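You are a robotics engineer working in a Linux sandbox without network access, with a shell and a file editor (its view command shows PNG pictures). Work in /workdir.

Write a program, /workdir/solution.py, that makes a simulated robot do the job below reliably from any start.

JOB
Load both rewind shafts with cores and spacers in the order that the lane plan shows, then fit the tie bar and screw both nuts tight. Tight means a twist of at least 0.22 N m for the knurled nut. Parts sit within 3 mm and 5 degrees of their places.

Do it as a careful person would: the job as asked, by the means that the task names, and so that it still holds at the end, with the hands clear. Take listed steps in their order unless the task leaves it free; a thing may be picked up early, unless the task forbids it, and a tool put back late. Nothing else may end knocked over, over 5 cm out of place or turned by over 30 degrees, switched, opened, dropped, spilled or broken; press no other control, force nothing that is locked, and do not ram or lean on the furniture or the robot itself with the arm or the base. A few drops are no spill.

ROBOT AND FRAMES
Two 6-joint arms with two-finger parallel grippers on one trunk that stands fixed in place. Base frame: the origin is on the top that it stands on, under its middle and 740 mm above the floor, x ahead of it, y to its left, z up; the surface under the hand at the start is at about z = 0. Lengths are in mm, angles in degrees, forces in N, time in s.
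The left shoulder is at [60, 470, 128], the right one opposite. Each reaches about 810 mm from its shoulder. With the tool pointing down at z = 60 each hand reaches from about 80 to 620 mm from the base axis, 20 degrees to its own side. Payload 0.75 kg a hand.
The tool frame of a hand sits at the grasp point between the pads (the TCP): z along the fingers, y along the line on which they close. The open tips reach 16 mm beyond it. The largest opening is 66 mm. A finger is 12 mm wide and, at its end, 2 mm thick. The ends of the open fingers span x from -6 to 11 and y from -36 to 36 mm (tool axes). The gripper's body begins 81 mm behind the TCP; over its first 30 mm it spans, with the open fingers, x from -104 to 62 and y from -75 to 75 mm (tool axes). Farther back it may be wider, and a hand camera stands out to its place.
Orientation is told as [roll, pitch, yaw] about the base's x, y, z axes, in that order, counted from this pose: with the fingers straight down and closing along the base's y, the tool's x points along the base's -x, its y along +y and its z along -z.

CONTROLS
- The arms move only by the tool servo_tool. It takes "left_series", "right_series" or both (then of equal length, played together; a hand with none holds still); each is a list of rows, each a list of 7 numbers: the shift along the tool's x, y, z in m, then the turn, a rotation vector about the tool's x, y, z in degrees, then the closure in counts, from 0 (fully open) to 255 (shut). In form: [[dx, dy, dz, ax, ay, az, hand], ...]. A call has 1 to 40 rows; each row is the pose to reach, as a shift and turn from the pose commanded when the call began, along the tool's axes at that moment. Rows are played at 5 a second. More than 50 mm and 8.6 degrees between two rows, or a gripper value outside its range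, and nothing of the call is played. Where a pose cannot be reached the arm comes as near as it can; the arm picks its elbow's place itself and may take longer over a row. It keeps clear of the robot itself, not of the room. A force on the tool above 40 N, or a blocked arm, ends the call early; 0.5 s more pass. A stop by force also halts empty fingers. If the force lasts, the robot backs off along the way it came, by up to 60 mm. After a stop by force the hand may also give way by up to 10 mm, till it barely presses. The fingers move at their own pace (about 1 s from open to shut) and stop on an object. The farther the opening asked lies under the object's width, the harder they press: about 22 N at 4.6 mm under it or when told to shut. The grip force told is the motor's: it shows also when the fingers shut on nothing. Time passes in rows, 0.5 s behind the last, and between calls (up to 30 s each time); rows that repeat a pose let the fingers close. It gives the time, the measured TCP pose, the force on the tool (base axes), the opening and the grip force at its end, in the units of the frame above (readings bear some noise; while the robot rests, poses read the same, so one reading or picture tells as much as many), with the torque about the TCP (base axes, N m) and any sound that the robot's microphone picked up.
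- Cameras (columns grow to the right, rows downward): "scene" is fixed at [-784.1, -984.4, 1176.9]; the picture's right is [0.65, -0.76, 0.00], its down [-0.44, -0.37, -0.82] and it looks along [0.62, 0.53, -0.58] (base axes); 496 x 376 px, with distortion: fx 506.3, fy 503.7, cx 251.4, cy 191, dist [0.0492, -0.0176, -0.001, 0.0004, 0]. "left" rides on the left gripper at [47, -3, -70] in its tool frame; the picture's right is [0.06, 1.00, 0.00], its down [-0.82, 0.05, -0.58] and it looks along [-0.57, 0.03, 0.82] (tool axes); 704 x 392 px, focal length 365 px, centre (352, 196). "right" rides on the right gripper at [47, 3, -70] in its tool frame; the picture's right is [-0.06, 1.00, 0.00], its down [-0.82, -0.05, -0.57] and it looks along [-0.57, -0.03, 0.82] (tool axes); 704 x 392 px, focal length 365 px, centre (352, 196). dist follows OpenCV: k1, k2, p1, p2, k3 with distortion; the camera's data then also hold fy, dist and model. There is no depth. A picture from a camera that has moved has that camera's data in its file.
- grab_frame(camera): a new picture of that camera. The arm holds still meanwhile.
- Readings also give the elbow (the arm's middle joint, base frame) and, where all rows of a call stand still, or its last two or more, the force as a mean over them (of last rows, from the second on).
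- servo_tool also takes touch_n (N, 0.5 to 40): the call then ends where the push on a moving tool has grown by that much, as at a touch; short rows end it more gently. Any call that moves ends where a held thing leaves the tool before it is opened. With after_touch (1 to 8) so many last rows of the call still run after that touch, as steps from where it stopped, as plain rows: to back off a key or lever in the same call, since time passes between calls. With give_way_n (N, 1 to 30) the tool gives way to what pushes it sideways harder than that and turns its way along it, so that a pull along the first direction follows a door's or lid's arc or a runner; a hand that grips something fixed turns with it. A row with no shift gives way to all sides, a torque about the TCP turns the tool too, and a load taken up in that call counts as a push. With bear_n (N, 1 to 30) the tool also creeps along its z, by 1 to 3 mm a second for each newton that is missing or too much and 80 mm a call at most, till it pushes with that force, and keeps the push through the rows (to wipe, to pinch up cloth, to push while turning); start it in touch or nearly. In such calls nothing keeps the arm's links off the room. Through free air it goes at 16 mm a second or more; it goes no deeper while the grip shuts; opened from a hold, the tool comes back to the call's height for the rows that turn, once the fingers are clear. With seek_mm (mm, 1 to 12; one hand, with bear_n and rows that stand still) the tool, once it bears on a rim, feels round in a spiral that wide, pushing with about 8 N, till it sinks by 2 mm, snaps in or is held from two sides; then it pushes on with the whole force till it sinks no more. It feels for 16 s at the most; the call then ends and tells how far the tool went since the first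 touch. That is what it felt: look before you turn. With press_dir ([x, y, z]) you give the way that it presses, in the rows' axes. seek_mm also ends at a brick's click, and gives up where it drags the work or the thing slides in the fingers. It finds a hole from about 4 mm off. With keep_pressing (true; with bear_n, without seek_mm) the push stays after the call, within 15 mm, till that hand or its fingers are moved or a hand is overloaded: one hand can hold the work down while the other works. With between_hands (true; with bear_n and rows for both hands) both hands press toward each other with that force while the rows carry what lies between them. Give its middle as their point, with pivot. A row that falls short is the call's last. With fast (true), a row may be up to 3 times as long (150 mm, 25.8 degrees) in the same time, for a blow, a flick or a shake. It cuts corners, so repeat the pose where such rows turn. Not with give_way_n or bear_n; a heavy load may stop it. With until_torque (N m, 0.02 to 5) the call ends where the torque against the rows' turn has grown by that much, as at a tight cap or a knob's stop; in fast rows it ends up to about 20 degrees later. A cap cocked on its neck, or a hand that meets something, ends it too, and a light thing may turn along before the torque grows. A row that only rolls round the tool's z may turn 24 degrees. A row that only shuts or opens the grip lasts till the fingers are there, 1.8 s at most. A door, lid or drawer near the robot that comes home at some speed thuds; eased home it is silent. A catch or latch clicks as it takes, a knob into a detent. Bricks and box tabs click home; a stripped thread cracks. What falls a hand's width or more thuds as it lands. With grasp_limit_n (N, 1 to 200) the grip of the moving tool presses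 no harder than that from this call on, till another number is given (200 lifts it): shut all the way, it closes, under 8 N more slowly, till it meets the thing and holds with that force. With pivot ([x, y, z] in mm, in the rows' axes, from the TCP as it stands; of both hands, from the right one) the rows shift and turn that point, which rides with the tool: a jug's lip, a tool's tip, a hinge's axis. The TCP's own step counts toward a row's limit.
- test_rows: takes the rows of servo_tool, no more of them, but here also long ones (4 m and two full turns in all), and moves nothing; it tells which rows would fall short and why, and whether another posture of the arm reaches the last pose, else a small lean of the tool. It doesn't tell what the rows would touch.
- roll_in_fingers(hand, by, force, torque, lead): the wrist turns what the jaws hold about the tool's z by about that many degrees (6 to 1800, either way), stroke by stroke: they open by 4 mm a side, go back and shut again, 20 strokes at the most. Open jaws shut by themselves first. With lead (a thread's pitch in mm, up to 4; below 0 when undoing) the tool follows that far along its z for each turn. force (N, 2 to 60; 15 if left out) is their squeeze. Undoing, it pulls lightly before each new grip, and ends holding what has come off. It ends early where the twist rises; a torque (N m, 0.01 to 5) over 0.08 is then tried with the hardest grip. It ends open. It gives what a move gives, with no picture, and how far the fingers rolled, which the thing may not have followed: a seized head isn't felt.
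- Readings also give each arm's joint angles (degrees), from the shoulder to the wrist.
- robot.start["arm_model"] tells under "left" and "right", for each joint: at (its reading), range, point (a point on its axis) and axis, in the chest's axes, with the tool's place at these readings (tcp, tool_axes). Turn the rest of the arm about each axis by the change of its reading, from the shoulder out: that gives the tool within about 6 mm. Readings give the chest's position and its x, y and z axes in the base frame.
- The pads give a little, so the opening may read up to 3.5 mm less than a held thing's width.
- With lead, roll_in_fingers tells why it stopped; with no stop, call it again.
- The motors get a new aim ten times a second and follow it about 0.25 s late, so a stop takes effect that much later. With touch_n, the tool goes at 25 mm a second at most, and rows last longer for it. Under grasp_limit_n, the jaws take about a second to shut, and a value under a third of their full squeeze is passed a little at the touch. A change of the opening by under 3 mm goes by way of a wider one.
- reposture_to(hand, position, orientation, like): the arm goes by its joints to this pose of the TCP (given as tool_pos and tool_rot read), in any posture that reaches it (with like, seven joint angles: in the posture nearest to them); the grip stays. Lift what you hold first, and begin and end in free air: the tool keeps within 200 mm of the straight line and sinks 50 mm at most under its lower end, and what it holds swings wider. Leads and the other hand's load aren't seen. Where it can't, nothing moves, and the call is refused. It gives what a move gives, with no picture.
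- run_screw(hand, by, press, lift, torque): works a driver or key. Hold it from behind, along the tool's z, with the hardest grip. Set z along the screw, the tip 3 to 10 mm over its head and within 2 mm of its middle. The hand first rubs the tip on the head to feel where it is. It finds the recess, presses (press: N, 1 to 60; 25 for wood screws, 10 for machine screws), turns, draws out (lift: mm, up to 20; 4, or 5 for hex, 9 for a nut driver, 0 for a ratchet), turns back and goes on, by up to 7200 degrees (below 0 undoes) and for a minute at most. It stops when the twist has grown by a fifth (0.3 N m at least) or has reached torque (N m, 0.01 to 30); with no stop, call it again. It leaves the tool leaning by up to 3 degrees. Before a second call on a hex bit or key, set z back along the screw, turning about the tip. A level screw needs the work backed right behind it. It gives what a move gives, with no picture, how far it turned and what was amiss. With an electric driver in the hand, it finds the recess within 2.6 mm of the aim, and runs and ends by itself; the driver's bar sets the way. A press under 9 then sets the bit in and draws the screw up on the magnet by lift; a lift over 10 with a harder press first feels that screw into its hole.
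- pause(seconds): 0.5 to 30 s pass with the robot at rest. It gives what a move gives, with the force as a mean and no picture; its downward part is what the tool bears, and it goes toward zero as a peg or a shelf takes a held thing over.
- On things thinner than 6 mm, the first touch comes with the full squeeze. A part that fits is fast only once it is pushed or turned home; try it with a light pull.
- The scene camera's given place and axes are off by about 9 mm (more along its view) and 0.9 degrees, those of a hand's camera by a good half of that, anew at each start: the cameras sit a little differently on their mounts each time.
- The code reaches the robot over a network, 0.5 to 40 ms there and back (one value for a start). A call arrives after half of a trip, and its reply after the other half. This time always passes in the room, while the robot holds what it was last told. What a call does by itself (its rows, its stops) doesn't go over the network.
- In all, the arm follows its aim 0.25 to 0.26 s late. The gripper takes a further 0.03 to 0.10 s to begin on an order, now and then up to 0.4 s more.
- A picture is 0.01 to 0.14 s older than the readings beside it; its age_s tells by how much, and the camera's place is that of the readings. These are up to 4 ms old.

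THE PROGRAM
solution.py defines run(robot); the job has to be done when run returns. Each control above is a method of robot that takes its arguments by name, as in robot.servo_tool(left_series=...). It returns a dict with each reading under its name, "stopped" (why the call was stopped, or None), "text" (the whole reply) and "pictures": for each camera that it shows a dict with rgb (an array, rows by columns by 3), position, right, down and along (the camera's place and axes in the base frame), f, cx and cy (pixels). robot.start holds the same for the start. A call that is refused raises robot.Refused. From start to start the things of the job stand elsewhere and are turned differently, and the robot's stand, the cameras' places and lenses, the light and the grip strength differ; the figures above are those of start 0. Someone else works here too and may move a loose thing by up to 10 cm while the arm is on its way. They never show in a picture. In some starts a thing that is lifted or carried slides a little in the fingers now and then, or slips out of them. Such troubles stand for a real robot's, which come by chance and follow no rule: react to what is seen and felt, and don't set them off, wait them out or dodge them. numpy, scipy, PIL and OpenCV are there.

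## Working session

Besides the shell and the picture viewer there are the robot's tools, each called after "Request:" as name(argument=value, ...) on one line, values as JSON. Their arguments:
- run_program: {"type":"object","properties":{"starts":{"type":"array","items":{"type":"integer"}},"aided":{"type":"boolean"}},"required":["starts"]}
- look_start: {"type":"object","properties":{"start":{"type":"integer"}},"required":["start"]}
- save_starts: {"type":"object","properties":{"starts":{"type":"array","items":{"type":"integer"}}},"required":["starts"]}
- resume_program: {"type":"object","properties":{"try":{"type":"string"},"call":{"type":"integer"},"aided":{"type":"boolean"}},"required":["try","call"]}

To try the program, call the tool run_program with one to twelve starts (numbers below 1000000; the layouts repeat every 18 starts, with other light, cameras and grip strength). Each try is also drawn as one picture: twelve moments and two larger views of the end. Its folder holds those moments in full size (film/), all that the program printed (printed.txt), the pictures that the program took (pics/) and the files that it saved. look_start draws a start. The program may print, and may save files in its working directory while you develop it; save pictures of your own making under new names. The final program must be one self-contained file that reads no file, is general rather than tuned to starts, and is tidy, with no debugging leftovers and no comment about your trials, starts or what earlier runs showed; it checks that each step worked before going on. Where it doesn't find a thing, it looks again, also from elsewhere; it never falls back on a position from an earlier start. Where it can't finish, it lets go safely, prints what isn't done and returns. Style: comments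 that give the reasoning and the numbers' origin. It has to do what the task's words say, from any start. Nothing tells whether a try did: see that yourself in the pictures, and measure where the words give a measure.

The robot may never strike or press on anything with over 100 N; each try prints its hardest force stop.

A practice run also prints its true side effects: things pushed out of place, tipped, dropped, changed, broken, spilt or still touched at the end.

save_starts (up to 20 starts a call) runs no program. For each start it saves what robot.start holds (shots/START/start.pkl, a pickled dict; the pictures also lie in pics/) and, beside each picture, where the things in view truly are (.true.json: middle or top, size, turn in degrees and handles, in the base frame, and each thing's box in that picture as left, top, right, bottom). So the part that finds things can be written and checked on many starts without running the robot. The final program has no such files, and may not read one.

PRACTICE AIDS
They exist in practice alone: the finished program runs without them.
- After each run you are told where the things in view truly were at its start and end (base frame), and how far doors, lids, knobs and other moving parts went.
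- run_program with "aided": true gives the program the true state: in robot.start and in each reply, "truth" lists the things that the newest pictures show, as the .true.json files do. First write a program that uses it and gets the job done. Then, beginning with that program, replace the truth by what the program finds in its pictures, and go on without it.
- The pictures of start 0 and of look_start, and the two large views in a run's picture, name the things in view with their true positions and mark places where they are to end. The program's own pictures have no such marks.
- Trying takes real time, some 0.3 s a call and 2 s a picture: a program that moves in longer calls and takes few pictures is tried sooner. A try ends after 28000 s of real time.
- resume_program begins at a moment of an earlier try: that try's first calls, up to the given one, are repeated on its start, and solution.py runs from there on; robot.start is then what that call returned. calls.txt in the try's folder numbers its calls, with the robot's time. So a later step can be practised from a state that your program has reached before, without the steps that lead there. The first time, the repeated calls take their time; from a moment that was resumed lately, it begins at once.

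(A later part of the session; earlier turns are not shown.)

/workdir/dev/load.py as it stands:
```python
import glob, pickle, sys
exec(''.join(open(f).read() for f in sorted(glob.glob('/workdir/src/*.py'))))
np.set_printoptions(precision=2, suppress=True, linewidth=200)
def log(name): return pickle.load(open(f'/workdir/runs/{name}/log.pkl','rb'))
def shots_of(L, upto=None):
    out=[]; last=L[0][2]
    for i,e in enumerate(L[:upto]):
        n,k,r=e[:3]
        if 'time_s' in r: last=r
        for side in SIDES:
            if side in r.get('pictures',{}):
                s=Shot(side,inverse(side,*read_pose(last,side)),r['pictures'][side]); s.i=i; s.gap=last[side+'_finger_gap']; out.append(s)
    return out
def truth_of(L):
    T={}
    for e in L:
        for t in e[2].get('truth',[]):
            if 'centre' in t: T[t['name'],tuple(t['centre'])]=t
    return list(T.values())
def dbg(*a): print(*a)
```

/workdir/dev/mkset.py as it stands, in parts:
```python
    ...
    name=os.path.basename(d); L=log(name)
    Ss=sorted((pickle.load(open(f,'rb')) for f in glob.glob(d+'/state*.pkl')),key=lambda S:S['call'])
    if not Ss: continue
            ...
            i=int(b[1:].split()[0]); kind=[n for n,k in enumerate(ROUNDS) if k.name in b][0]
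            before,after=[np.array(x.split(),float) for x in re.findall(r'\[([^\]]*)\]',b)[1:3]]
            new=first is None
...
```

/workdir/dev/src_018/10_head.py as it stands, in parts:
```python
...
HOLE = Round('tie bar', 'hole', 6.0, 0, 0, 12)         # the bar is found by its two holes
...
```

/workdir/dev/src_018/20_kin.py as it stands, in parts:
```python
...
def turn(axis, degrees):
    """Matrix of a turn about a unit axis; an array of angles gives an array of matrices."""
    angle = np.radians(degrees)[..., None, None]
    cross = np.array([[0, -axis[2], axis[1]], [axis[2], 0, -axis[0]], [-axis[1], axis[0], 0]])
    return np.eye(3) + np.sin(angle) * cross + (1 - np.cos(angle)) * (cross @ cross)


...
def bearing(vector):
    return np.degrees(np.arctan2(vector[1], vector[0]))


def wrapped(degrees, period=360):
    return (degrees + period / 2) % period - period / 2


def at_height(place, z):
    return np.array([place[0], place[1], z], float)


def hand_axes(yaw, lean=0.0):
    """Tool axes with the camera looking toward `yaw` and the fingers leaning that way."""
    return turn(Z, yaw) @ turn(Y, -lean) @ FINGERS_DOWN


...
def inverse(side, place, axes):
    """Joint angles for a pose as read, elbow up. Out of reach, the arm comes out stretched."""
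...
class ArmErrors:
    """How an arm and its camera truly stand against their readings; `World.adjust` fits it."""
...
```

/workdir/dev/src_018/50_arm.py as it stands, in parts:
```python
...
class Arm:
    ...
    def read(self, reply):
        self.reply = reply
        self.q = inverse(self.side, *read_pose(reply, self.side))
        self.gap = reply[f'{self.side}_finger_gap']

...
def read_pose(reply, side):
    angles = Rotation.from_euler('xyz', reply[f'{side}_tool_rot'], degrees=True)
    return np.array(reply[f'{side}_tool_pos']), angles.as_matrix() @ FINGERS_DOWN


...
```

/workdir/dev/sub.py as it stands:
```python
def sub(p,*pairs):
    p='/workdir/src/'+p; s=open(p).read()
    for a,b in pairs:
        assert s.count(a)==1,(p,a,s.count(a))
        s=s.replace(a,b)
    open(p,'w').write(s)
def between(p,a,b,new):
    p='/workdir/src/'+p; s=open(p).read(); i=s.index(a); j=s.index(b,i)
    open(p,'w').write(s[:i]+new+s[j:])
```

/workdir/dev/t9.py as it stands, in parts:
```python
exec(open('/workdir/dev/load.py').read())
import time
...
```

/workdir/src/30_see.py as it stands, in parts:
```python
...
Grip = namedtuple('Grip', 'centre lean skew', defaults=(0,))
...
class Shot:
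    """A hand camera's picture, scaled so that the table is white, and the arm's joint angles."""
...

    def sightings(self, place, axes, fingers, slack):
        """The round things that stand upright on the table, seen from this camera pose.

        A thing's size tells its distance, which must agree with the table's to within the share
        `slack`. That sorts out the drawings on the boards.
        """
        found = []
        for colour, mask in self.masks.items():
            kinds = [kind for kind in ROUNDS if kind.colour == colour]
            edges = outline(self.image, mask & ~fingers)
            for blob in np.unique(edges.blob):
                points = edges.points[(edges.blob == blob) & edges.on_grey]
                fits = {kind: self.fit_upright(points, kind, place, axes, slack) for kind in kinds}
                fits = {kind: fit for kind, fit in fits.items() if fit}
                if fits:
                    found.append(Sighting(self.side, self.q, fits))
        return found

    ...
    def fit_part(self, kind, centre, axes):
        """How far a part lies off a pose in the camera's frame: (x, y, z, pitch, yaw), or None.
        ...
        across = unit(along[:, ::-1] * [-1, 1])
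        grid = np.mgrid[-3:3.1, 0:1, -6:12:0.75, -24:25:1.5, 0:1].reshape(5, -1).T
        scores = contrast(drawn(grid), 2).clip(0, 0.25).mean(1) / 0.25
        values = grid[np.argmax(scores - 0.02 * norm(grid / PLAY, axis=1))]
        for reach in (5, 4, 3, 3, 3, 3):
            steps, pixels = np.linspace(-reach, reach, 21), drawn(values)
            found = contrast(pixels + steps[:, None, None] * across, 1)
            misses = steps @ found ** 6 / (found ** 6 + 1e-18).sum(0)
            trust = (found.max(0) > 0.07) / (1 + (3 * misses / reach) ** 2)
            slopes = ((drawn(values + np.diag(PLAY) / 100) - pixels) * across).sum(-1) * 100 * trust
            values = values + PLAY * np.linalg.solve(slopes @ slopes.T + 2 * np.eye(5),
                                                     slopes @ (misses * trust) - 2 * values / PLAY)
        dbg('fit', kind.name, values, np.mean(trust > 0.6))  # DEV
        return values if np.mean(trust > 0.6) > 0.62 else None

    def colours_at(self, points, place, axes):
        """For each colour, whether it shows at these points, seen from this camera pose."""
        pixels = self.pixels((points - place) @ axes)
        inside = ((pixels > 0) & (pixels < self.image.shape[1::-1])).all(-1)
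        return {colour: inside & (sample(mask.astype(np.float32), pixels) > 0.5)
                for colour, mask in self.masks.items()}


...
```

```bash
cd /workdir && sed -n '/def fit_held/,/def colours_at/p' dev/src_018/30_see.py; grep -v settle runs/018_start3/out.txt | sed -n '/tie bar/,$p' | cut -c1-220 | head -70
```

```text
    def fit_held(self, kind, mount, grip):
        """How a ring or nut lies in the fingers, fitted from how it lay. None if it isn't seen."""
        edges = outline(self.image, self.masks[kind.colour])
        enough = 200 if kind is NUT else 100       # against the dark bar, a nut shows too little
        kind = kind._replace(inner=0)              # a shaft may fill the bore

        def misses(values, pixels):
            axes = hand_axes(0, values[3])
            return self.focal * tube_misses(self.rays(pixels) @ (axes @ mount[1]).T,
                                            axes @ (values[:3] - mount[0]), kind)

        values = before = np.r_[grip.centre, grip.lean]
        for gate in (50, 20, 6, 2):
            now = misses(values, edges.points)
            used = (np.abs(now) < gate) & (misses(values, edges.points + edges.normals) > now + 0.9)
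            if used.sum() < enough:
                return None
            values = least_squares(
                lambda values: np.r_[misses(values, edges.points[used]),
                                     (values - before) * [0.2, 1, 0.5, 0.3]],
                values, loss='soft_l1', ftol=1e-4).x
        dbg('held', kind.name, before, values, used.sum(), misses(values, edges.points[used]).std())  # DEV
        return Grip(values[:3], values[3])

    def fit_bar(self, centre, axes):
        """How far the bar lies off a pose in the camera's frame: (x, y, z, pitch, yaw), or None.

        A coarse search for most contrast across the rim comes first, then a fit to the edges.
        """
        rim, normals = bar_rim()

        def posed(values):
            return (centre + values[..., :3] @ axes.T,
                    axes @ turn(Y, values[..., 3]) @ turn(Z, values[..., 4]))

        def jumps(values, outward, step):
            place, turned = posed(values)
            inner, outer = (sample(self.image, self.pixels(
                place[..., None, :] + (rim + (outward + by) * normals) @ turned.swapaxes(-1, -2)))
                for by in (-step, step))
            return norm(outer - inner, axis=-1)

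        def misses(values, rays):
            place, turned = posed(values)
            camera, rays = -place @ turned, rays @ turned
            on_top = camera + rays * (BAR_HALF[2] - camera[2]) / rays[:, 2:]
            return ((on_top - rim) * normals).sum(1)

        grid = np.mgrid[-12:13:1.5, 0:1, -6:7:2, -16:17, -1.5:2:1.5].reshape(5, -1).T
        values = grid[np.argmax(jumps(grid, 0, 1).clip(0, 0.4).sum(1) - norm(grid, axis=1) / 5)]
        for reach in (2.5, 1.5, 1):
            outward = np.linspace(-reach, reach, 41)
            found = jumps(values, outward[:, None, None], 0.4)
            used = found.max(0) > 0.12
            place, turned = posed(values)
            peaks = outward @ found ** 6 / (found ** 6 + 1e-12).sum(0)
            rays = place + (rim + peaks[:, None] * normals) @ turned.T
            values = least_squares(lambda values: np.r_[misses(values, rays)[used], values / 100],
                                   values, loss='cauchy', f_scale=0.2).x
        share = np.mean(used & (np.abs(misses(values, rays)) < 0.4))
        dbg('bar', values, share)  # DEV
        return values if share > 0.5 else None

    def colours_at(self, points, place, axes):
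[51 78s] [('core 30 mm', [378.0, 275.7], 9), ('core 15 mm', [396.2, 161.1], 8), ('core 22 mm', [88.6, 325.1], 4), ('nut', [470.5, 59.0], 13), ('nut', [304.3, 287.2], 6), ('core 22 mm', [456.5, -9.8], 11), ('core 15 mm', 
[53 93s] A brown 15.15
[53 93s] A blue 22.42
[53 93s] A brown 14.55
[53 93s] A red 30.91
[53 93s] A brown 21.82
[53 93s] B yellow 16.36
[53 93s] B brown 22.42
[53 93s] B yellow 15.76
[53 93s] B brown 29.7
[53 93s] B blue 21.82
[53 93s] STEP core 15 mm on shaft A
[53 93s] plan core 15 mm 5.04 [211.28  48.71] left -75 0 -60
[61 112s] gripped 45.9 5.7 [ 4.32  0.27 13.17]
[63 115s] held core 15 mm [ 4.32  0.   13.17  0.04] [ 4.86  0.15 12.53 -0.13] 334 0.28
[71 125s] held core 15 mm [ 4.86  0.15 12.53 -0.13] [ 4.8   0.2  12.53 -0.04] 272 0.31
[72 129s] lowered 107.0 [-0.12  0.69  1.41] 45.9 [([364.0, 38.0, 115.0], 0)]
[73 129s] held core 15 mm [ 4.8   0.2  12.53 -0.04] [ 4.82  0.15 12.45  0.12] 137 0.28
[73 129s] tipped 0.15
[74 132s] lowered 53.5 [ 0.28 -0.13  3.99] 45.8 [([364.0, 38.0, 64.0], 0)]
[77 137s] SEATED ...####################.........................................................................................................
[77 137s] STEP spacer 15 mm on shaft B
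[77 137s] plan spacer 15 mm 3.76 [ 363.38 -359.39] right 15 0 45
[85 153s] gripped 50.5 28.7 [ 3.77  0.44 13.13]
[87 158s] held spacer 15 mm [ 3.77  0.   13.13  0.15] [ 3.82 -0.06 12.31 -1.1 ] 406 0.41
[93 165s] held spacer 15 mm [ 3.82 -0.06 12.31 -1.1 ] [ 3.85 -0.1  12.26 -1.35] 378 0.43
[94 168s] lowered 107.0 [ 0.24 -0.3   0.06] 50.5 [([364.0, -78.0, 113.0], 1)]
[95 168s] held spacer 15 mm [ 3.85 -0.1  12.26 -1.35] [ 3.87 -0.1  12.22 -0.94] 317 0.3
[95 168s] tipped 0.41
[96 171s] lowered 53.5 [0.45 0.32 2.49] 50.5 [([364.0, -78.0, 62.0], 1)]
[99 176s] SEATED #################################...............................................................................................
[99 176s] STEP spacer 22 mm on shaft A
[99 176s] plan spacer 22 mm 5.44 [160.76 -71.78] left -75 0 -60
[108 195s] gripped 50.8 28.7 [ 2.42 -0.17 10.42]
[110 199s] held spacer 22 mm [ 2.42 -0.   10.42 -0.14] [ 2.81  0.12 10.33 -0.35] 326 0.31
[113 202s] held spacer 22 mm [ 2.81  0.12 10.33 -0.35] [ 2.76  0.12 10.38 -0.51] 327 0.4
[114 206s] lowered 107.0 [-0.15 -0.07  8.45] 50.7 [([364.0, 38.0, 125.0], 1)]
[115 206s] held spacer 22 mm [ 2.76  0.12 10.38 -0.51] [ 2.76  0.13 10.35 -0.31] 326 0.26
[115 206s] tipped 0.2
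[116 210s] lowered 101.0 [-0.09 -0.58 -1.  ] 50.7 [([364.0, 38.0, 110.0], 1)]
[117 210s] held spacer 22 mm [ 2.76  0.13 10.35 -0.31] [ 2.46  0.08 10.91 -2.16] 222 0.73
[117 210s] tipped -1.66
[118 212s] lowered 51.5 [ 0.63 -1.14  4.98] 50.7 [([364.0, 38.0, 67.0], 2)]
[121 217s] SEATED ...#################################.............................................................................
[121 217s] STEP core 22 mm on shaft B
[121 217s] plan core 22 mm 12.53 [ 89.15 324.96] left -90 -16 None
[128 231s] gripped 46.3 4.9 [ 4.09 -0.09 10.68]
[129 231s] put down [230. -75.   0.] 165
[133 239s] held core 22 mm [  4.09  -0.    10.68 -16.04] [  3.87   0.05  10.65 -17.08] 365 0.15
[135 241s] held core 22 mm [  3.87   0.05  10.65 -17.08] [  4.01   0.03  10.53 -16.26] 362 0.28
[136 243s] lowered 0.0 [-0.63 -0.36  0.89] 46.3 [([224.0, -76.0, 11.0], 1)]
[140 251s] plan core 22 mm 5.51 [229.49 -76.04] right 60 0 45
[149 272s] gripped 44.7 5.9 [1.51 0.06 9.37]
[151 275s] held core 22 mm [ 1.51  0.    9.37 -0.59] [ 1.47 -0.18  8.77 -1.89] 356 0.26
[153 278s] held core 22 mm [ 1.47 -0.18  8.77 -1.89] [ 1.48 -0.18  8.76 -1.9 ] 320 0.24
[154 281s] lowered 107.0 [0.62 0.79 0.34] 44.7 [([364.0, -78.0, 117.0], 1)]
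[155 281s] held core 22 mm [ 1.48 -0.18  8.76 -1.9 ] [ 1.35 -0.17  8.78 -0.78] 258 0.26
[155 281s] tipped 1.12
[156 283s] lowered 51.5 [1.13 0.84 3.63] 44.7 [([364.0, -78.0, 66.0], 0)]
[159 288s] SEATED ..#############################..................................................................................
[159 288s] STEP core 15 mm on shaft A
[159 288s] plan core 15 mm 3.15 [395.84 161.13] left -45 0 -60
[167 306s] gripped 44.7 6.7 [ 3.25  0.27 11.61]
[169 309s] held core 15 mm [ 3.25  0.   11.61 -0.09] [ 3.63  0.08 11.04 -0.44] 332 0.31
[171 311s] held core 15 mm [ 3.63  0.08 11.04 -0.44] [ 3.65  0.05 10.87 -0.03] 258 0.2
[172 315s] lowered 107.0 [ 0.37 -0.78  4.83] 44.7 [([364.0, 38.0, 118.0], 0)]
[173 315s] held core 15 mm [ 3.65  0.05 10.87 -0.03] [ 3.65  0.06 10.99 -0.5 ] 194 0.32
[173 315s] tipped -0.47
[174 317s] lowered 101.0 [ 0.36 -0.93  3.61] 44.7 [([364.0, 38.0, 111.0], 0)]
[175 317s] held core 15 mm [ 3.65  0.06 10.99 -0.5 ] [ 3.6   0.1  10.99 -0.05] 177 0.31
```

```bash
cd /workdir && grep -v '  settle' runs/018_start16/out.txt | tail -12 | cut -c1-250; echo; grep -B14 -A6 SLIPPED runs/018_start16/out.txt | cut -c1-200; echo; grep -B22 -A22 "NUT AGAIN" runs/018_start15/out.txt | cut -c1-200
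```

```text
[449 847s] gripped 35.1 9.0 [ 0.42 -0.05 14.14]
[450 852s] STOPPED ['stopped in row 10 (right hand): the torque grew by the amount asked; the commanded pose is now the measured one']
[450 852s] stroke 135.87 -0.13 [([364.0, -128.0, 144.0], 0), ([364.0, -12.0, 144.0], 0)]
[455 862s] gripped 34.6 33.3 [-0.78 -0.08 13.76]
[481 881s] TIGHT [0.   0.   0.17 0.17 0.2  0.2  0.23 0.22 0.23 0.24 0.23 0.27 0.29 0.28 0.28 0.29 0.31 0.36 0.28 0.19 0.26 0.33 0.35 0.33 0.35 0.39 0.41 0.39] 63.36 -0.8
[482 883s] STEP last check of nut A
[485 890s] STOPPED ['stops so far: 1', 'stopped in row 7 (right hand): the arm was blocked; the commanded pose is now the measured one']
[489 896s] STOPPED ['stops so far: 1', 'stopped in row 2 (right hand): the held thing left the tool; the commanded pose is now the measured one']
[490 898s] SLIPPED nut 0.0 [362.53   0.12 159.16]
[497 910s] gripped 33.8 32.5 [-1.06 -0.33  9.21]
[503 915s] TIGHT [0.   0.   0.27 0.38 0.33 0.32 0.44 0.42] 13.24 0.0
[506 924s] real 903.55 cpu 42.77

[450 852s] STOPPED ['stopped in row 10 (right hand): the torque grew by the amount asked; the commanded pose is now the measured one']
[450 852s] stroke 135.87 -0.13 [([364.0, -128.0, 144.0], 0), ([364.0, -12.0, 144.0], 0)]
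[452 856s]   settle 0 [-0.96 -0.4   2.72  0.06 -0.3  -0.  ] [ 0.22  0.55  0.27 -0.32 -0.2   0.  ] 75.0
[453 858s]   settle 1 [ 0.4  -1.37 -0.88  0.13 -0.36  1.15] [ 0.22  0.55  0.27 -0.32 -0.2   0.  ] 75.0
[454 859s]   settle 2 [ 0.43  0.58  1.51  0.67 -0.4   0.36] [ 0.22  0.54  0.25 -0.3  -0.21 -0.05] 75.0
[455 862s] gripped 34.6 33.3 [-0.78 -0.08 13.76]
[481 881s] TIGHT [0.   0.   0.17 0.17 0.2  0.2  0.23 0.22 0.23 0.24 0.23 0.27 0.29 0.28 0.28 0.29 0.31 0.36 0.28 0.19 0.26 0.33 0.35 0.33 0.35 0.39 0.41 0.39] 63.36 -0.8
[482 883s] STEP last check of nut A
[485 890s] STOPPED ['stops so far: 1', 'stopped in row 7 (right hand): the arm was blocked; the commanded pose is now the measured one']
[485 890s]   settle 0 [ -3.58  -9.94 -13.72  -4.82   3.23  -0.05] [ 0.24  0.23  2.36 -0.23 -0.6  -0.12] 21.0
[486 892s]   settle 1 [ -3.18  -8.11 -14.44  -3.99   2.32  -2.09] [ 0.24  0.23  2.36 -0.23 -0.6  -0.12] 26.0
[487 893s]   settle 2 [ -3.19  -6.36 -13.85  -2.61   2.16  -1.58] [ 0.21  0.39  2.38 -0.18 -0.38  0.05] 30.0
[488 895s]   settle 3 [-3.5   4.9  -9.59 -0.27  0.59 -0.43] [ 0.31  0.65  2.29 -0.1  -0.44  0.26] 29.0
[489 896s] STOPPED ['stops so far: 1', 'stopped in row 2 (right hand): the held thing left the tool; the commanded pose is now the measured one']
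[490 898s] SLIPPED nut 0.0 [362.53   0.12 159.16]
[492 902s]   settle 0 [-2.59 10.66 11.6   3.02 -1.52  0.06] [ 0.31  0.65  2.29 -0.1  -0.44  0.26] 30.0
[493 904s]   settle 1 [-1.51 -0.18 -5.86 -0.69  0.52 -0.1 ] [ 0.31  0.65  2.29 -0.1  -0.44  0.26] 30.0
[494 905s]   settle 2 [-0.56 -0.06 -2.94 -0.56  0.48 -0.14] [ 0.31  0.71  2.25 -0.09 -0.4   0.28] 28.0
[495 906s]   settle 3 [ 0.12  0.47 -2.04 -0.7   0.49 -0.06] [ 0.31  0.93  1.93 -0.08 -0.19  0.29] 26.0
[496 908s]   settle 4 [-0.64 -0.24 -1.84 -0.76  0.58 -0.07] [ 0.31  0.81  2.28 -0.06 -0.37  0.32] 27.0
[497 910s] gripped 33.8 32.5 [-1.06 -0.33  9.21]

[423 741s]   settle 2 [ 0.29 -0.25 -0.26  0.14  0.25  0.02] [ 0.14  0.54 -0.16 -0.07 -0.13  0.36] 126.0
[424 744s] gripped 34.8 32.9 [ 0.97 -0.18 12.15]
[425 744s] put down [180. -25.   0.] -75
[428 751s] held nut [ 0.97 -0.   12.15 -0.28] [ 1.16  0.06 11.67  2.34] 282 0.47
[428 751s]   settle 0 [ 1.41 -1.81 39.5   2.54  0.58  0.2 ] [-0.09  0.81 -0.63 -0.19  0.27  0.33] 67.0
[429 753s]   settle 1 [-1.42  0.27 -0.65  0.01  0.19 -0.38] [-0.05  0.79 -0.52 -0.07  0.21  0.1 ] 76.0
[431 754s] lowered 0.0 [-0.62 -0.05  0.4 ] 34.8 [([171.0, -24.0, 9.0], 3)]
[436 762s] plan nut 2.03 [180.05 -25.12] right 75 0 52.23
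[441 774s]   settle 0 [-2.35 -1.95 15.8   0.38 -0.06  0.11] [ 0.03  0.11  0.34  0.21 -0.22 -0.39] 88.0
[442 776s]   settle 1 [ 0.46 -0.4  -0.9   0.    0.08  0.12] [-0.    0.13  0.38  0.24 -0.27 -0.47] 89.0
[442 776s]   settle 0 [ 0.46 -0.4  18.1   0.    0.08  0.12] [-0.    0.13  0.38  0.24 -0.27 -0.47] 89.0
[443 778s]   settle 1 [-0.42 -0.9   0.49  0.1   0.06  0.25] [-0.01  0.03  0.5   0.27 -0.33 -0.58] 90.0
[444 779s]   settle 2 [-0.71 -1.48 -1.81 -0.21  0.06  0.25] [ 0.01  0.15  0.47  0.27 -0.17 -0.67] 90.0
[445 780s]   settle 3 [ 0.76  0.66  0.3  -0.08 -0.2  -0.25] [ 0.02  0.19  0.36  0.17 -0.11 -0.49] 89.0
[446 782s]   settle 4 [-0.22  0.55  0.09 -0.08  0.12 -0.15] [ 0.02  0.2   0.34  0.22 -0.14 -0.45] 90.0
[447 783s]   settle 5 [ 0.37 -0.28 -0.61 -0.18  0.15  0.25] [-0.03  0.21  0.38  0.27 -0.18 -0.65] 90.0
[448 786s] gripped 34.8 32.7 [-0.69  0.58 11.28]
[450 789s] held nut [-0.69  0.   11.28 -0.42] [-0.49  0.04 10.64  0.82] 212 0.45
[450 789s]   settle 0 [ 4.78  3.7  34.89 -0.11 -0.36 -0.29] [-0.04  0.38  0.13  0.09 -0.17 -0.51] 75.0
[451 791s]   settle 1 [-0.35  0.39 -0.44  0.01 -0.07 -0.01] [ 0.01  0.38  0.18  0.06 -0.25 -0.45] 83.0
[453 794s] lowered 140.5 [-0.16 -0.21  4.47] 34.8 [([314.0, -128.0, 153.0], 0)]
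[455 801s] lowered 153.97 [-0.28 -1.75 -5.5 ] 34.8 [([314.0, -128.0, 152.0], 0)]
[455 801s] NUT AGAIN
[457 805s] lowered 157.97 [ 0.   -0.45  2.6 ] 34.8 [([315.0, -129.0, 164.0], 1)]
[458 805s]   settle 0 [ 0.   -0.45  7.06  0.05  0.17 89.58] [ 0.01  0.38  0.18  0.06 -0.25 -0.45] 81.0
[459 808s]   settle 1 [-0.1   0.    1.67  0.02 -0.21  0.19] [ 0.06  0.29  0.12 -0.02 -0.18 -0.5 ] 82.0
[461 811s] lowered 140.5 [0.26 0.67 8.78] 34.8 [([314.0, -128.0, 153.0], 0)]
[463 816s] lowered 158.28 [-0.47 -1.26 -9.61] 34.8 [([314.0, -128.0, 152.0], 0)]
[464 818s] lowered 149.28 [-0.43 -1.3  -0.61] 34.8 [([314.0, -128.0, 152.0], 0)]
[466 824s]   settle 0 [ 0.54  1.59  3.82 -0.81  0.09  0.  ] [ 0.06  0.29  0.12 -0.02 -0.18 -0.5 ] 82.0
[467 825s]   settle 1 [ 1.12  0.28 -0.1   0.03  0.19  0.11] [-0.05  0.43 -0.06  0.07 -0.08 -0.67] 83.0
[468 826s]   settle 2 [ 0.72 -0.22  0.3   0.04  0.18 -0.39] [-0.15  0.35  0.02  0.17 -0.21 -0.57] 83.0
[469 830s] gripped 34.8 8.1 [ 0.18 -0.16 12.22]
[470 833s] stroke 143.22 0.05 [([314.0, -128.0, 151.0], 0), ([314.0, -12.0, 144.0], 0)]
[472 838s]   settle 0 [-2.29 -1.84  2.88 -0.56  0.23  0.  ] [-0.15  0.35  0.02  0.17 -0.21 -0.57] 84.0
[473 839s]   settle 1 [-0.87 -0.23  0.9  -0.1  -0.21  0.21] [-0.04  0.36 -0.08  0.03  0.01 -0.56] 84.0
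[474 842s] gripped 34.8 8.5 [ 1.52 -0.28 11.4 ]
[475 846s] stroke 141.93 0.04 [([314.0, -128.0, 150.0], 0), ([314.0, -12.0, 144.0], 0)]
[477 851s]   settle 0 [-1.1  -1.89  1.68  0.08 -0.13  0.  ] [-0.04  0.36 -0.08  0.03  0.01 -0.56] 85.0
[478 852s]   settle 1 [-0.   -0.79  0.09  0.49 -0.48  0.01] [-0.05  0.33 -0.04 -0.02  0.02 -0.57] 85.0
[479 855s] gripped 35.1 8.5 [ 1.16 -0.37 10.7 ]
[480 860s] stroke 140.65 0.05 [([314.0, -128.0, 148.0], 0), ([314.0, -12.0, 144.0], 0)]
[482 865s]   settle 0 [-1.2  -1.12  1.37  0.71 -0.48  0.  ] [-0.05  0.33 -0.04 -0.02  0.02 -0.57] 85.0
[483 866s]   settle 1 [-0.51 -0.81 -0.44  0.03 -0.03  0.29] [-0.05  0.21  0.18 -0.03 -0.11 -0.74] 85.0
[484 869s] gripped 35.1 8.4 [ 0.8  -0.07 11.15]
```

```bash
cd /workdir && cat > /tmp/a.py <<'E'
exec(open('dev/load.py').read())
L=log('018_start16')
for i in range(481,498):
    n,k,r=L[i]; print(i,n,r['time_s'],r['right_tool_pos'],r['right_tool_rot'],r['right_joint angles'],r['right_force'],r['stopped'])
E
python3 /tmp/a.py; grep -v '  settle' runs/018_start3/out.txt | sed -n '/STEP tie bar/,$p' | cut -c1-220 | head -40
```

```text
481 servo_tool 881.2 [368.1, -126.1, 159.6] [-0.3, 4.0, 141.9] [49.9, 20.6, 0.0, 74.9, -4.1, 84.1, -91.7] [-0.8, -2.6, -0.9] None
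482 servo_tool 883.1 [367.3, -125.1, 160.4] [-0.5, 3.8, 140.5] [49.9, 20.6, 0.0, 74.8, -3.8, 84.1, -90.3] [-0.6, -1.0, -1.9] None
483 servo_tool 886.9 [365.8, -6.7, 203.0] [-3.6, -8.6, 57.6] [57.9, 39.1, 0.0, 36.0, -3.7, 96.4, -0.2] [-7.6, -12.8, -6.0] None
484 servo_tool 888.6 [361.0, -11.8, 149.9] [-3.6, 4.2, 56.1] [58.0, 53.8, 0.0, 18.3, -3.8, 112.1, 0.4] [-5.5, -8.8, -1.6] None
485 servo_tool 890.4 [362.6, -15.7, 142.8] [4.3, 4.8, 132.6] [57.6, 53.1, 0.0, 21.2, -3.8, 111.0, -76.0] [3.0, 9.5, 0.5] stopped in row 7 (right hand): the arm was blocked; the commanded pose is now the measured one
486 servo_tool 891.9 [363.0, -14.2, 142.2] [2.9, 4.9, 130.7] [57.8, 50.6, 0.0, 26.2, -4.0, 107.3, -73.9] [-3.9, -5.2, -7.0] None
487 servo_tool 893.4 [363.1, -12.9, 142.7] [1.9, 4.0, 131.3] [57.7, 48.7, 0.0, 29.6, -3.5, 104.6, -74.4] [-1.0, 2.4, 0.4] None
488 servo_tool 894.7 [362.4, -2.2, 147.0] [-0.8, 3.3, 132.4] [58.3, 48.6, 0.0, 29.0, -3.5, 102.6, -74.9] [-6.6, -3.1, -7.6] None
489 servo_tool 895.6 [363.9, 2.3, 171.8] [-4.7, 2.5, 137.1] [58.5, 45.9, 0.0, 29.3, -3.5, 100.6, -79.6] [2.3, 4.3, 2.3] stopped in row 2 (right hand): the held thing left the tool; the commanded pose is now the measured one
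490 servo_tool 898.3 [362.5, 2.4, 171.8] [-4.6, 2.4, 137.1] [58.5, 46.0, 0.0, 29.1, -3.3, 100.9, -79.5] [-2.3, -2.5, -0.2] None
491 servo_tool 900.9 [362.3, 2.4, 175.1] [-4.6, 2.4, 137.1] [58.5, 46.2, 0.0, 28.1, -3.4, 101.7, -79.5] [-3.3, -4.8, -0.6] None
492 servo_tool 902.2 [362.9, 2.7, 168.2] [1.4, 4.9, -147.9] [58.6, 46.1, 0.0, 29.5, -3.6, 100.5, -154.3] [6.5, 8.3, 3.3] None
493 servo_tool 903.8 [364.4, -7.2, 150.8] [3.5, 1.2, -148.1] [58.0, 47.8, 0.0, 29.7, -3.8, 102.8, -154.7] [-8.3, -13.1, -3.9] None
494 servo_tool 905.1 [365.3, -7.1, 153.7] [3.4, 1.3, -148.2] [57.9, 48.5, 0.0, 27.9, -3.8, 103.9, -154.8] [-7.6, -11.1, -3.3] None
495 servo_tool 906.5 [365.9, -6.5, 154.6] [3.5, 1.2, -148.2] [57.9, 49.1, 0.0, 26.5, -3.8, 104.7, -154.9] [-4.2, -5.8, -1.9] None
496 servo_tool 907.8 [365.2, -7.2, 154.8] [3.5, 1.1, -148.2] [57.9, 49.2, 0.0, 26.3, -3.8, 105.0, -154.9] [-7.6, -11.3, -4.2] None
497 servo_tool 910.4 [366.8, -6.7, 153.9] [3.7, 1.3, -148.2] [57.9, 49.3, 0.0, 26.4, -4.1, 104.7, -154.9] [-6.5, -12.4, -0.9] None
[309 553s] STEP tie bar
[309 553s] plan tie bar 4.21 [ 267.66 -250.24] right 340.89 8 90.05
[317 569s] gripped 33.5 29.7 [ 3.8   0.39 12.37]
[320 575s] bar [ 0.53  0.    0.37  0.   -0.06] 0.96
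[323 579s] bar [-0.04  0.01  0.04  0.01 -0.01] 0.96
[324 582s] lowered 137.5 [ 0.07  0.67 -2.68] 33.5 [([364.0, -19.0, 140.0], 0)]
[325 582s] bar [-0.16 -0.02 -0.11 -0.13  0.01] 0.85
[325 582s] tipped -0.13
[326 584s] lowered 125.0 [0.69 0.92 0.29] 33.5 [([365.0, -19.0, 131.0], 0)]
[328 586s] bar [ 1.19 -0.36  0.48  0.35  0.2 ] 0.81
[328 586s] STEP nut A
[328 586s] plan nut 0.39 [303.48 286.32] left -30 0 -54.45
[343 612s] gripped 34.4 29.5 [ 0.68 -0.88 12.48]
[345 616s] held nut [ 0.68 -0.   12.48 -0.44] [ 0.47  0.07 11.62  1.9 ] 297 0.54
[347 619s] held nut [ 0.47  0.07 11.62  1.9 ] [ 0.62  0.12 11.7   0.29] 207 0.37
[348 619s] held nut [ 0.62  0.12 11.7   0.29] [ 0.55  0.1  11.74  0.53] 202 0.36
[349 622s] lowered 140.5 [-0.07 -0.25  4.8 ] 34.3 [([364.0, 38.0, 153.0], 0)]
[351 626s] lowered 154.3 [-0.98  0.67 -9.68] 34.0 [([364.0, 38.0, 152.0], 0)]
[352 628s] lowered 145.3 [-0.96  0.68 -0.7 ] 34.0 [([364.0, 38.0, 152.0], 0)]
[358 640s] gripped 34.9 7.5 [-0.27 -0.58 15.03]
[359 644s] stroke 143.21 0.06 [([364.0, 38.0, 151.0], 0), ([464.0, 58.0, 9.0], 0)]
[363 654s] gripped 35.1 7.2 [ 0.08 -0.43  9.26]
[364 657s] stroke 141.93 0.07 [([364.0, 38.0, 150.0], 0), ([464.0, 58.0, 9.0], 0)]
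[368 667s] gripped 35.1 7.5 [-1.5  -0.66 12.44]
[369 669s] STOPPED ['stopped in row 5 (left hand): the torque grew by the amount asked; the commanded pose is now the measured one']
[369 669s] stroke 141.59 -0.01 [([364.0, 38.0, 149.0], 0), ([464.0, 58.0, 9.0], 0)]
[376 681s] gripped 34.9 7.6 [ 0.3  -0.16  9.38]
[377 684s] stroke 140.3 0.02 [([364.0, 38.0, 148.0], 0), ([464.0, 58.0, 9.0], 0)]
[384 698s] gripped 34.4 7.7 [ 0.58 -0.58 13.48]
[385 702s] stroke 139.02 0.06 [([364.0, 38.0, 147.0], 0), ([464.0, 58.0, 9.0], 0)]
[390 713s] gripped 35.3 6.8 [ 0.19 -0.34  8.54]
[391 716s] stroke 137.73 0.07 [([364.0, 38.0, 146.0], 0), ([464.0, 58.0, 9.0], 0)]
[400 733s] gripped 35.1 7.7 [ 0.94 -0.4  13.21]
[401 736s] stroke 136.45 0.05 [([364.0, 38.0, 144.0], 0), ([464.0, 58.0, 9.0], 0)]
[407 749s] gripped 35.1 7.4 [-0.38 -0.52 11.91]
[408 751s] STOPPED ['stopped in row 5 (left hand): the torque grew by the amount asked; the commanded pose is now the measured one']
[408 751s] stroke 136.02 -0.06 [([364.0, 38.0, 144.0], 0), ([464.0, 58.0, 9.0], 0)]
[413 760s] gripped 34.9 28.9 [-0.75 -0.53 10.46]
[438 778s] TIGHT [0.   0.   0.17 0.17 0.17 0.21 0.21 0.22 0.2  0.24 0.23 0.27 0.27 0.3  0.32 0.34 0.38 0.35 0.35 0.18 0.26 0.2  0.31 0.36 0.37 0.43 0.43] 61.35 -1.0
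[439 780s] STEP nut B
```

```bash
cd /workdir && cat > /tmp/e.py <<'E'
exec(open('dev/sub.py').read())
sub('30_see.py',("""        dbg('fit', kind.name, values, np.mean(trust > 0.6))  # DEV
        return values if np.mean(trust > 0.6) > 0.62 else None
""","""        share = np.sum(trust > 0.6) / max(self.inside(pixels).sum(), len(rim) / 2)
        dbg('fit', kind.name, values, share)  # DEV
        return values if share > 0.62 else None
"""),
("""            trust = (found.max(0) > 0.07) / (1""","""            trust = (found.max(0) > 0.07) * self.inside(pixels) / (1"""),
("""        inside = ((pixels > 0) & (pixels < self.image.shape[1::-1])).all(-1)
        return {colour: inside & (sample""","""        return {colour: self.inside(pixels) & (sample"""),
("""    def sightings(self, place, axes, fingers, slack):""","""    def inside(self, pixels):
        return ((pixels > 2) & (pixels + 3 < self.image.shape[1::-1])).all(-1)

    def sightings(self, place, axes, fingers, slack):"""))
E
python3 /tmp/e.py; cat > dev/t11.py <<'E'
# fit_part on the bar pictures of earlier runs
exec(open('/workdir/dev/load.py').read())
import re,os
def dbg(*a):
    global last; last=a
for d in sorted(glob.glob('/workdir/runs/01[678]_*')):
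    name=os.path.basename(d); txt=open(d+'/out.txt').read()
    if 'STEP tie bar' not in txt: continue
    L=log(name); Ss=sorted((pickle.load(open(f,'rb')) for f in glob.glob(d+'/state*.pkl')),key=lambda S:S['call'])
    for b in txt[txt.index('STEP tie bar'):].split('\n'):
        if 'plan tie' in b: lean=float(b.split()[-2])
        if 'gripped' in b: g=Grip(np.array(re.findall(r'\[([^\]]*)\]',b)[1].split(),float)*(1,0,1),lean,0)
        if '] bar' in b:
            i=int(b[1:].split()[0]); old=np.array(re.findall(r'\[([^\]]*)\]',b)[1].split(),float)
            side,p=list(L[i][2]['pictures'].items())[0]
            r=next(e[2] for e in L[i::-1] if side+'_finger_gap' in e[2])
            S=next((S for S in Ss if S['call']>=i),Ss[-1]); m,v=S['err'][side]; E=ArmErrors(side,*m,v)
            s=Shot(side,inverse(side,*read_pose(r,side)),p)
            if r[side+'_finger_gap']<50:
                camera,view=E.mount; axes=hand_axes(-g.skew,g.lean).T
                s.fit_part(HOLE,(g.centre-camera)@view,view.T@axes)
                g=Grip(g.centre+axes@old[:3],g.lean+old[3],g.skew+old[4]); w='held'
            else:
                a,c=[S['things'][k][0] for k in S['collars'].values()]; yaw=bearing(a-c)
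                camera,view=E.camera(s.q)
                axes = turn(Z, bearing(view[:, 2]) + wrapped(yaw - bearing(view[:, 2]), 180))
                s.fit_part(HOLE,(at_height((a+c)/2,130)-camera)@view,view.T@axes); w='seat'
            print(name,i,w,old,b.split()[-1],'|',last[2],round(last[3],2))
E
python3 dev/t11.py; ls /tmp/held.pkl && python3 dev/t9.py | tail -9
```

```text
017_start12 299 held [-0.18  0.05  0.82 -0.3   0.08] 0.95 | [ 0.03  0.01  0.54 -0.44  0.09] 0.94
017_start12 303 held [ 0.14 -0.05 -0.13 -0.03  0.01] 0.95 | [ 0.21 -0.05 -0.28 -0.14 -0.  ] 0.96
017_start12 305 held [ 0.98  0.01  0.02  0.45 -0.15] 0.89 | [ 0.38 -0.02 -0.24 -0.04 -0.06] 0.92
017_start12 308 seat [ 0.31 -0.16  0.83  0.31  0.07] 0.93 | [ 0.34 -0.19  0.5   0.05  0.09] 0.84
017_start13 275 held [ 0.14 -0.02  0.24 -0.14  0.27] 0.96 | [ 0.16 -0.    0.17 -0.07  0.25] 0.97
017_start13 281 held [ 0.02 -0.02  0.08  0.07  0.02] 0.96 | [ 0.09  0.01 -0.04  0.13 -0.01] 0.94
017_start13 283 held [-0.34  0.01 -0.07 -0.19 -0.03] 0.87 | [-0.06  0.04 -0.14 -0.   -0.05] 0.87
017_start13 286 seat [ 0.41  0.16  0.76  0.32 -0.23] 0.81 | [ 0.38  0.24  0.47  0.12 -0.3 ] 0.75
017_start16 272 held [-0.48 -0.05  0.38 -0.25 -0.28] 0.97 | [-0.2  -0.08  0.09 -0.36 -0.29] 0.96
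017_start16 276 held [ 0.02 -0.02  0.02  0.04  0.01] 0.97 | [ 0.22 -0.03 -0.28 -0.11 -0.02] 0.94
017_start16 278 held [ 0.28  0.03 -0.    0.11 -0.07] 0.92 | [ 0.23  0.01 -0.32 -0.15 -0.05] 0.89
017_start16 281 seat [-0.16  0.35  1.07  0.34 -0.12] 0.89 | [ 0.19  0.31  0.66  0.18 -0.12] 0.89
017_start2 278 seat [ 15.21  -1.84  -2.61 -11.52   1.91] 0.08 | [  0.4    0.15   6.53 -18.55   0.66] 0.11
017_start2 289 held [ 0.16 -0.    0.08 -0.82  0.05] 0.81 | [ 0.44  0.03  0.41 -0.01 -0.02] 0.83
017_start2 293 held [ 0.92  0.03  0.35  0.97 -0.08] 0.9 | [ 0.53  0.03  0.35  1.18 -0.08] 0.91
017_start2 296 held [-0.14 -0.   -0.01 -0.54  0.  ] 0.9 | [-0.1   0.   -0.01 -0.19 -0.01] 0.9
017_start2 299 held [0.11 0.   0.07 1.07 0.04] 0.9 | [ 0.06 -0.    0.03  1.36  0.04] 0.88
017_start2 301 held [-0.05 -0.01  0.01 -0.01  0.01] 0.91 | [-0.   -0.   -0.04  0.29  0.01] 0.88
017_start2 303 held [-0.03 -0.    0.03  0.01  0.  ] 0.88 | [ 0.04  0.01 -0.02  0.33  0.  ] 0.84
017_start2 306 seat [ 0.46 -0.67  0.34  0.35 -0.03] 0.75 | [ 0.42 -0.27  1.6   1.22 -0.39] 0.62
017_start3 316 held [ 0.5  -0.01  0.57  0.05  0.12] 0.94 | [ 0.38 -0.02  0.5  -0.11  0.13] 0.96
017_start3 321 held [-0.    0.03 -0.01 -0.   -0.02] 0.92 | [ 0.01  0.   -0.08 -0.11 -0.  ] 0.93
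017_start3 323 held [ 0.16 -0.03 -0.03  0.53 -0.09] 0.84 | [ 0.07 -0.04 -0.14  0.37 -0.09] 0.83
017_start3 326 seat [-0.18 -0.6   0.64  0.13 -0.04] 0.83 | [ 0.05 -0.27  1.93  1.14 -0.34] 0.69
018_start15 318 held [-0.18  0.19  0.82 -0.23 -0.02] 0.99 | [-0.03  0.12  0.59 -0.29  0.01] 0.97
018_start15 321 held [ 0.07 -0.   -0.01  0.04 -0.02] 0.95 | [ 0.2  -0.08 -0.25 -0.04  0.02] 0.96
018_start15 323 held [-0.02 -0.1  -0.27 -0.2   0.05] 0.93 | [ 0.3  -0.11 -0.33 -0.06  0.02] 0.95
018_start15 326 seat [0.31 0.36 0.78 0.38 0.21] 0.79 | [0.48 0.26 0.41 0.19 0.23] 0.79
018_start16 280 held [-0.13 -0.05  0.37 -0.44 -0.26] 0.96 | [ 0.04 -0.06  0.16 -0.58 -0.27] 0.96
018_start16 283 held [ 0.01 -0.03  0.    0.01  0.02] 0.95 | [ 0.15 -0.02 -0.19 -0.13 -0.02] 0.95
018_start16 285 held [-0.03  0.02  0.17  0.11 -0.01] 0.96 | [ 0.15  0.01 -0.15 -0.11 -0.03] 0.96
018_start16 288 seat [ 0.41 -0.34  0.54  0.27 -0.02] 0.89 | [ 0.28 -0.32  0.26  0.01 -0.03] 0.86
018_start17 281 held [ 0.08 -0.    0.19 -0.11  0.2 ] 1.0 | [ 0.12  0.01  0.07 -0.28  0.18] 0.98
018_start17 285 held [-0.01 -0.02  0.04  0.03  0.03] 0.96 | [ 0.04  0.01 -0.12 -0.16 -0.01] 0.96
018_start17 287 held [-0.3   0.08 -0.07 -0.19 -0.05] 0.88 | [-0.04  0.05 -0.19 -0.26 -0.04] 0.89
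018_start17 290 seat [ 0.04 -0.96  1.14  0.33  0.4 ] 0.84 | [ 0.17 -0.91  0.82  0.14  0.37] 0.8
018_start3 320 held [ 0.53  0.    0.37  0.   -0.06] 0.96 | [ 0.43 -0.01  0.29 -0.2  -0.06] 0.96
018_start3 323 held [-0.04  0.01  0.04  0.01 -0.01] 0.96 | [ 0.03  0.   -0.09 -0.15 -0.01] 0.92
018_start3 325 held [-0.16 -0.02 -0.11 -0.13  0.01] 0.85 | [-0.03 -0.02 -0.21 -0.24 -0.02] 0.8
018_start3 328 seat [ 1.19 -0.36  0.48  0.35  0.2 ] 0.81 | [ 0.63 -0.36  0.33  0.04  0.2 ] 0.77
/tmp/held.pkl
018_start17 300 nut old change [  0.42   0.25   1.61 -18.86] new [ 0.34  0.17 -0.82  1.99] 0.9 
0.12578780052221217
core 15 mm 112 diff [ 0.01 -0.02  0.03 -0.04] share [0.67 0.82 0.92] first off [-0.41  0.06  0.69 -0.27] [0.28 0.06 0.75 0.39] later [0.04 0.02 0.12 0.47]
core 22 mm 81 diff [-0.02  0.01  0.03  0.21] share [0.49 0.81 0.93] first off [-0.28 -0.02  0.49 -0.52] [0.42 0.07 0.72 0.5 ] later [0.04 0.02 0.07 0.4 ]
core 30 mm 38 diff [-0.07  0.    0.04  0.32] share [0.78 0.85 0.93] first off [-0.44 -0.01  0.62 -0.4 ] [0.37 0.1  0.32 0.29] later [0.04 0.02 0.06 0.2 ]
spacer 15 mm 114 diff [ 0.02 -0.01 -0.01  0.48] share [0.72 0.83 0.93] first off [-0.37 -0.07  0.98  0.01] [0.29 0.06 0.64 0.43] later [0.03 0.04 0.13 0.57]
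spacer 22 mm 103 diff [ 0.15  0.02 -0.15  0.42] share [0.75 0.8  0.95] first off [-0.58  0.05  0.92 -0.25] [0.49 0.07 0.63 0.7 ] later [0.04 0.02 0.06 0.21]
spacer 30 mm 32 diff [ 0.01  0.03 -0.15  0.97] share [0.56 0.86 0.96] first off [-0.33 -0.06  0.75  0.19] [0.64 0.08 0.43 0.57] later [0.05 0.02 0.08 0.17]
nut 105 diff [-0.23 -0.02  0.45 -0.26] share [0.36 0.65 0.82] first off [ 0.15 -0.04  0.22  0.96] [0.4  0.1  0.42 0.64] later [0.19 0.05 0.39 1.25]
```

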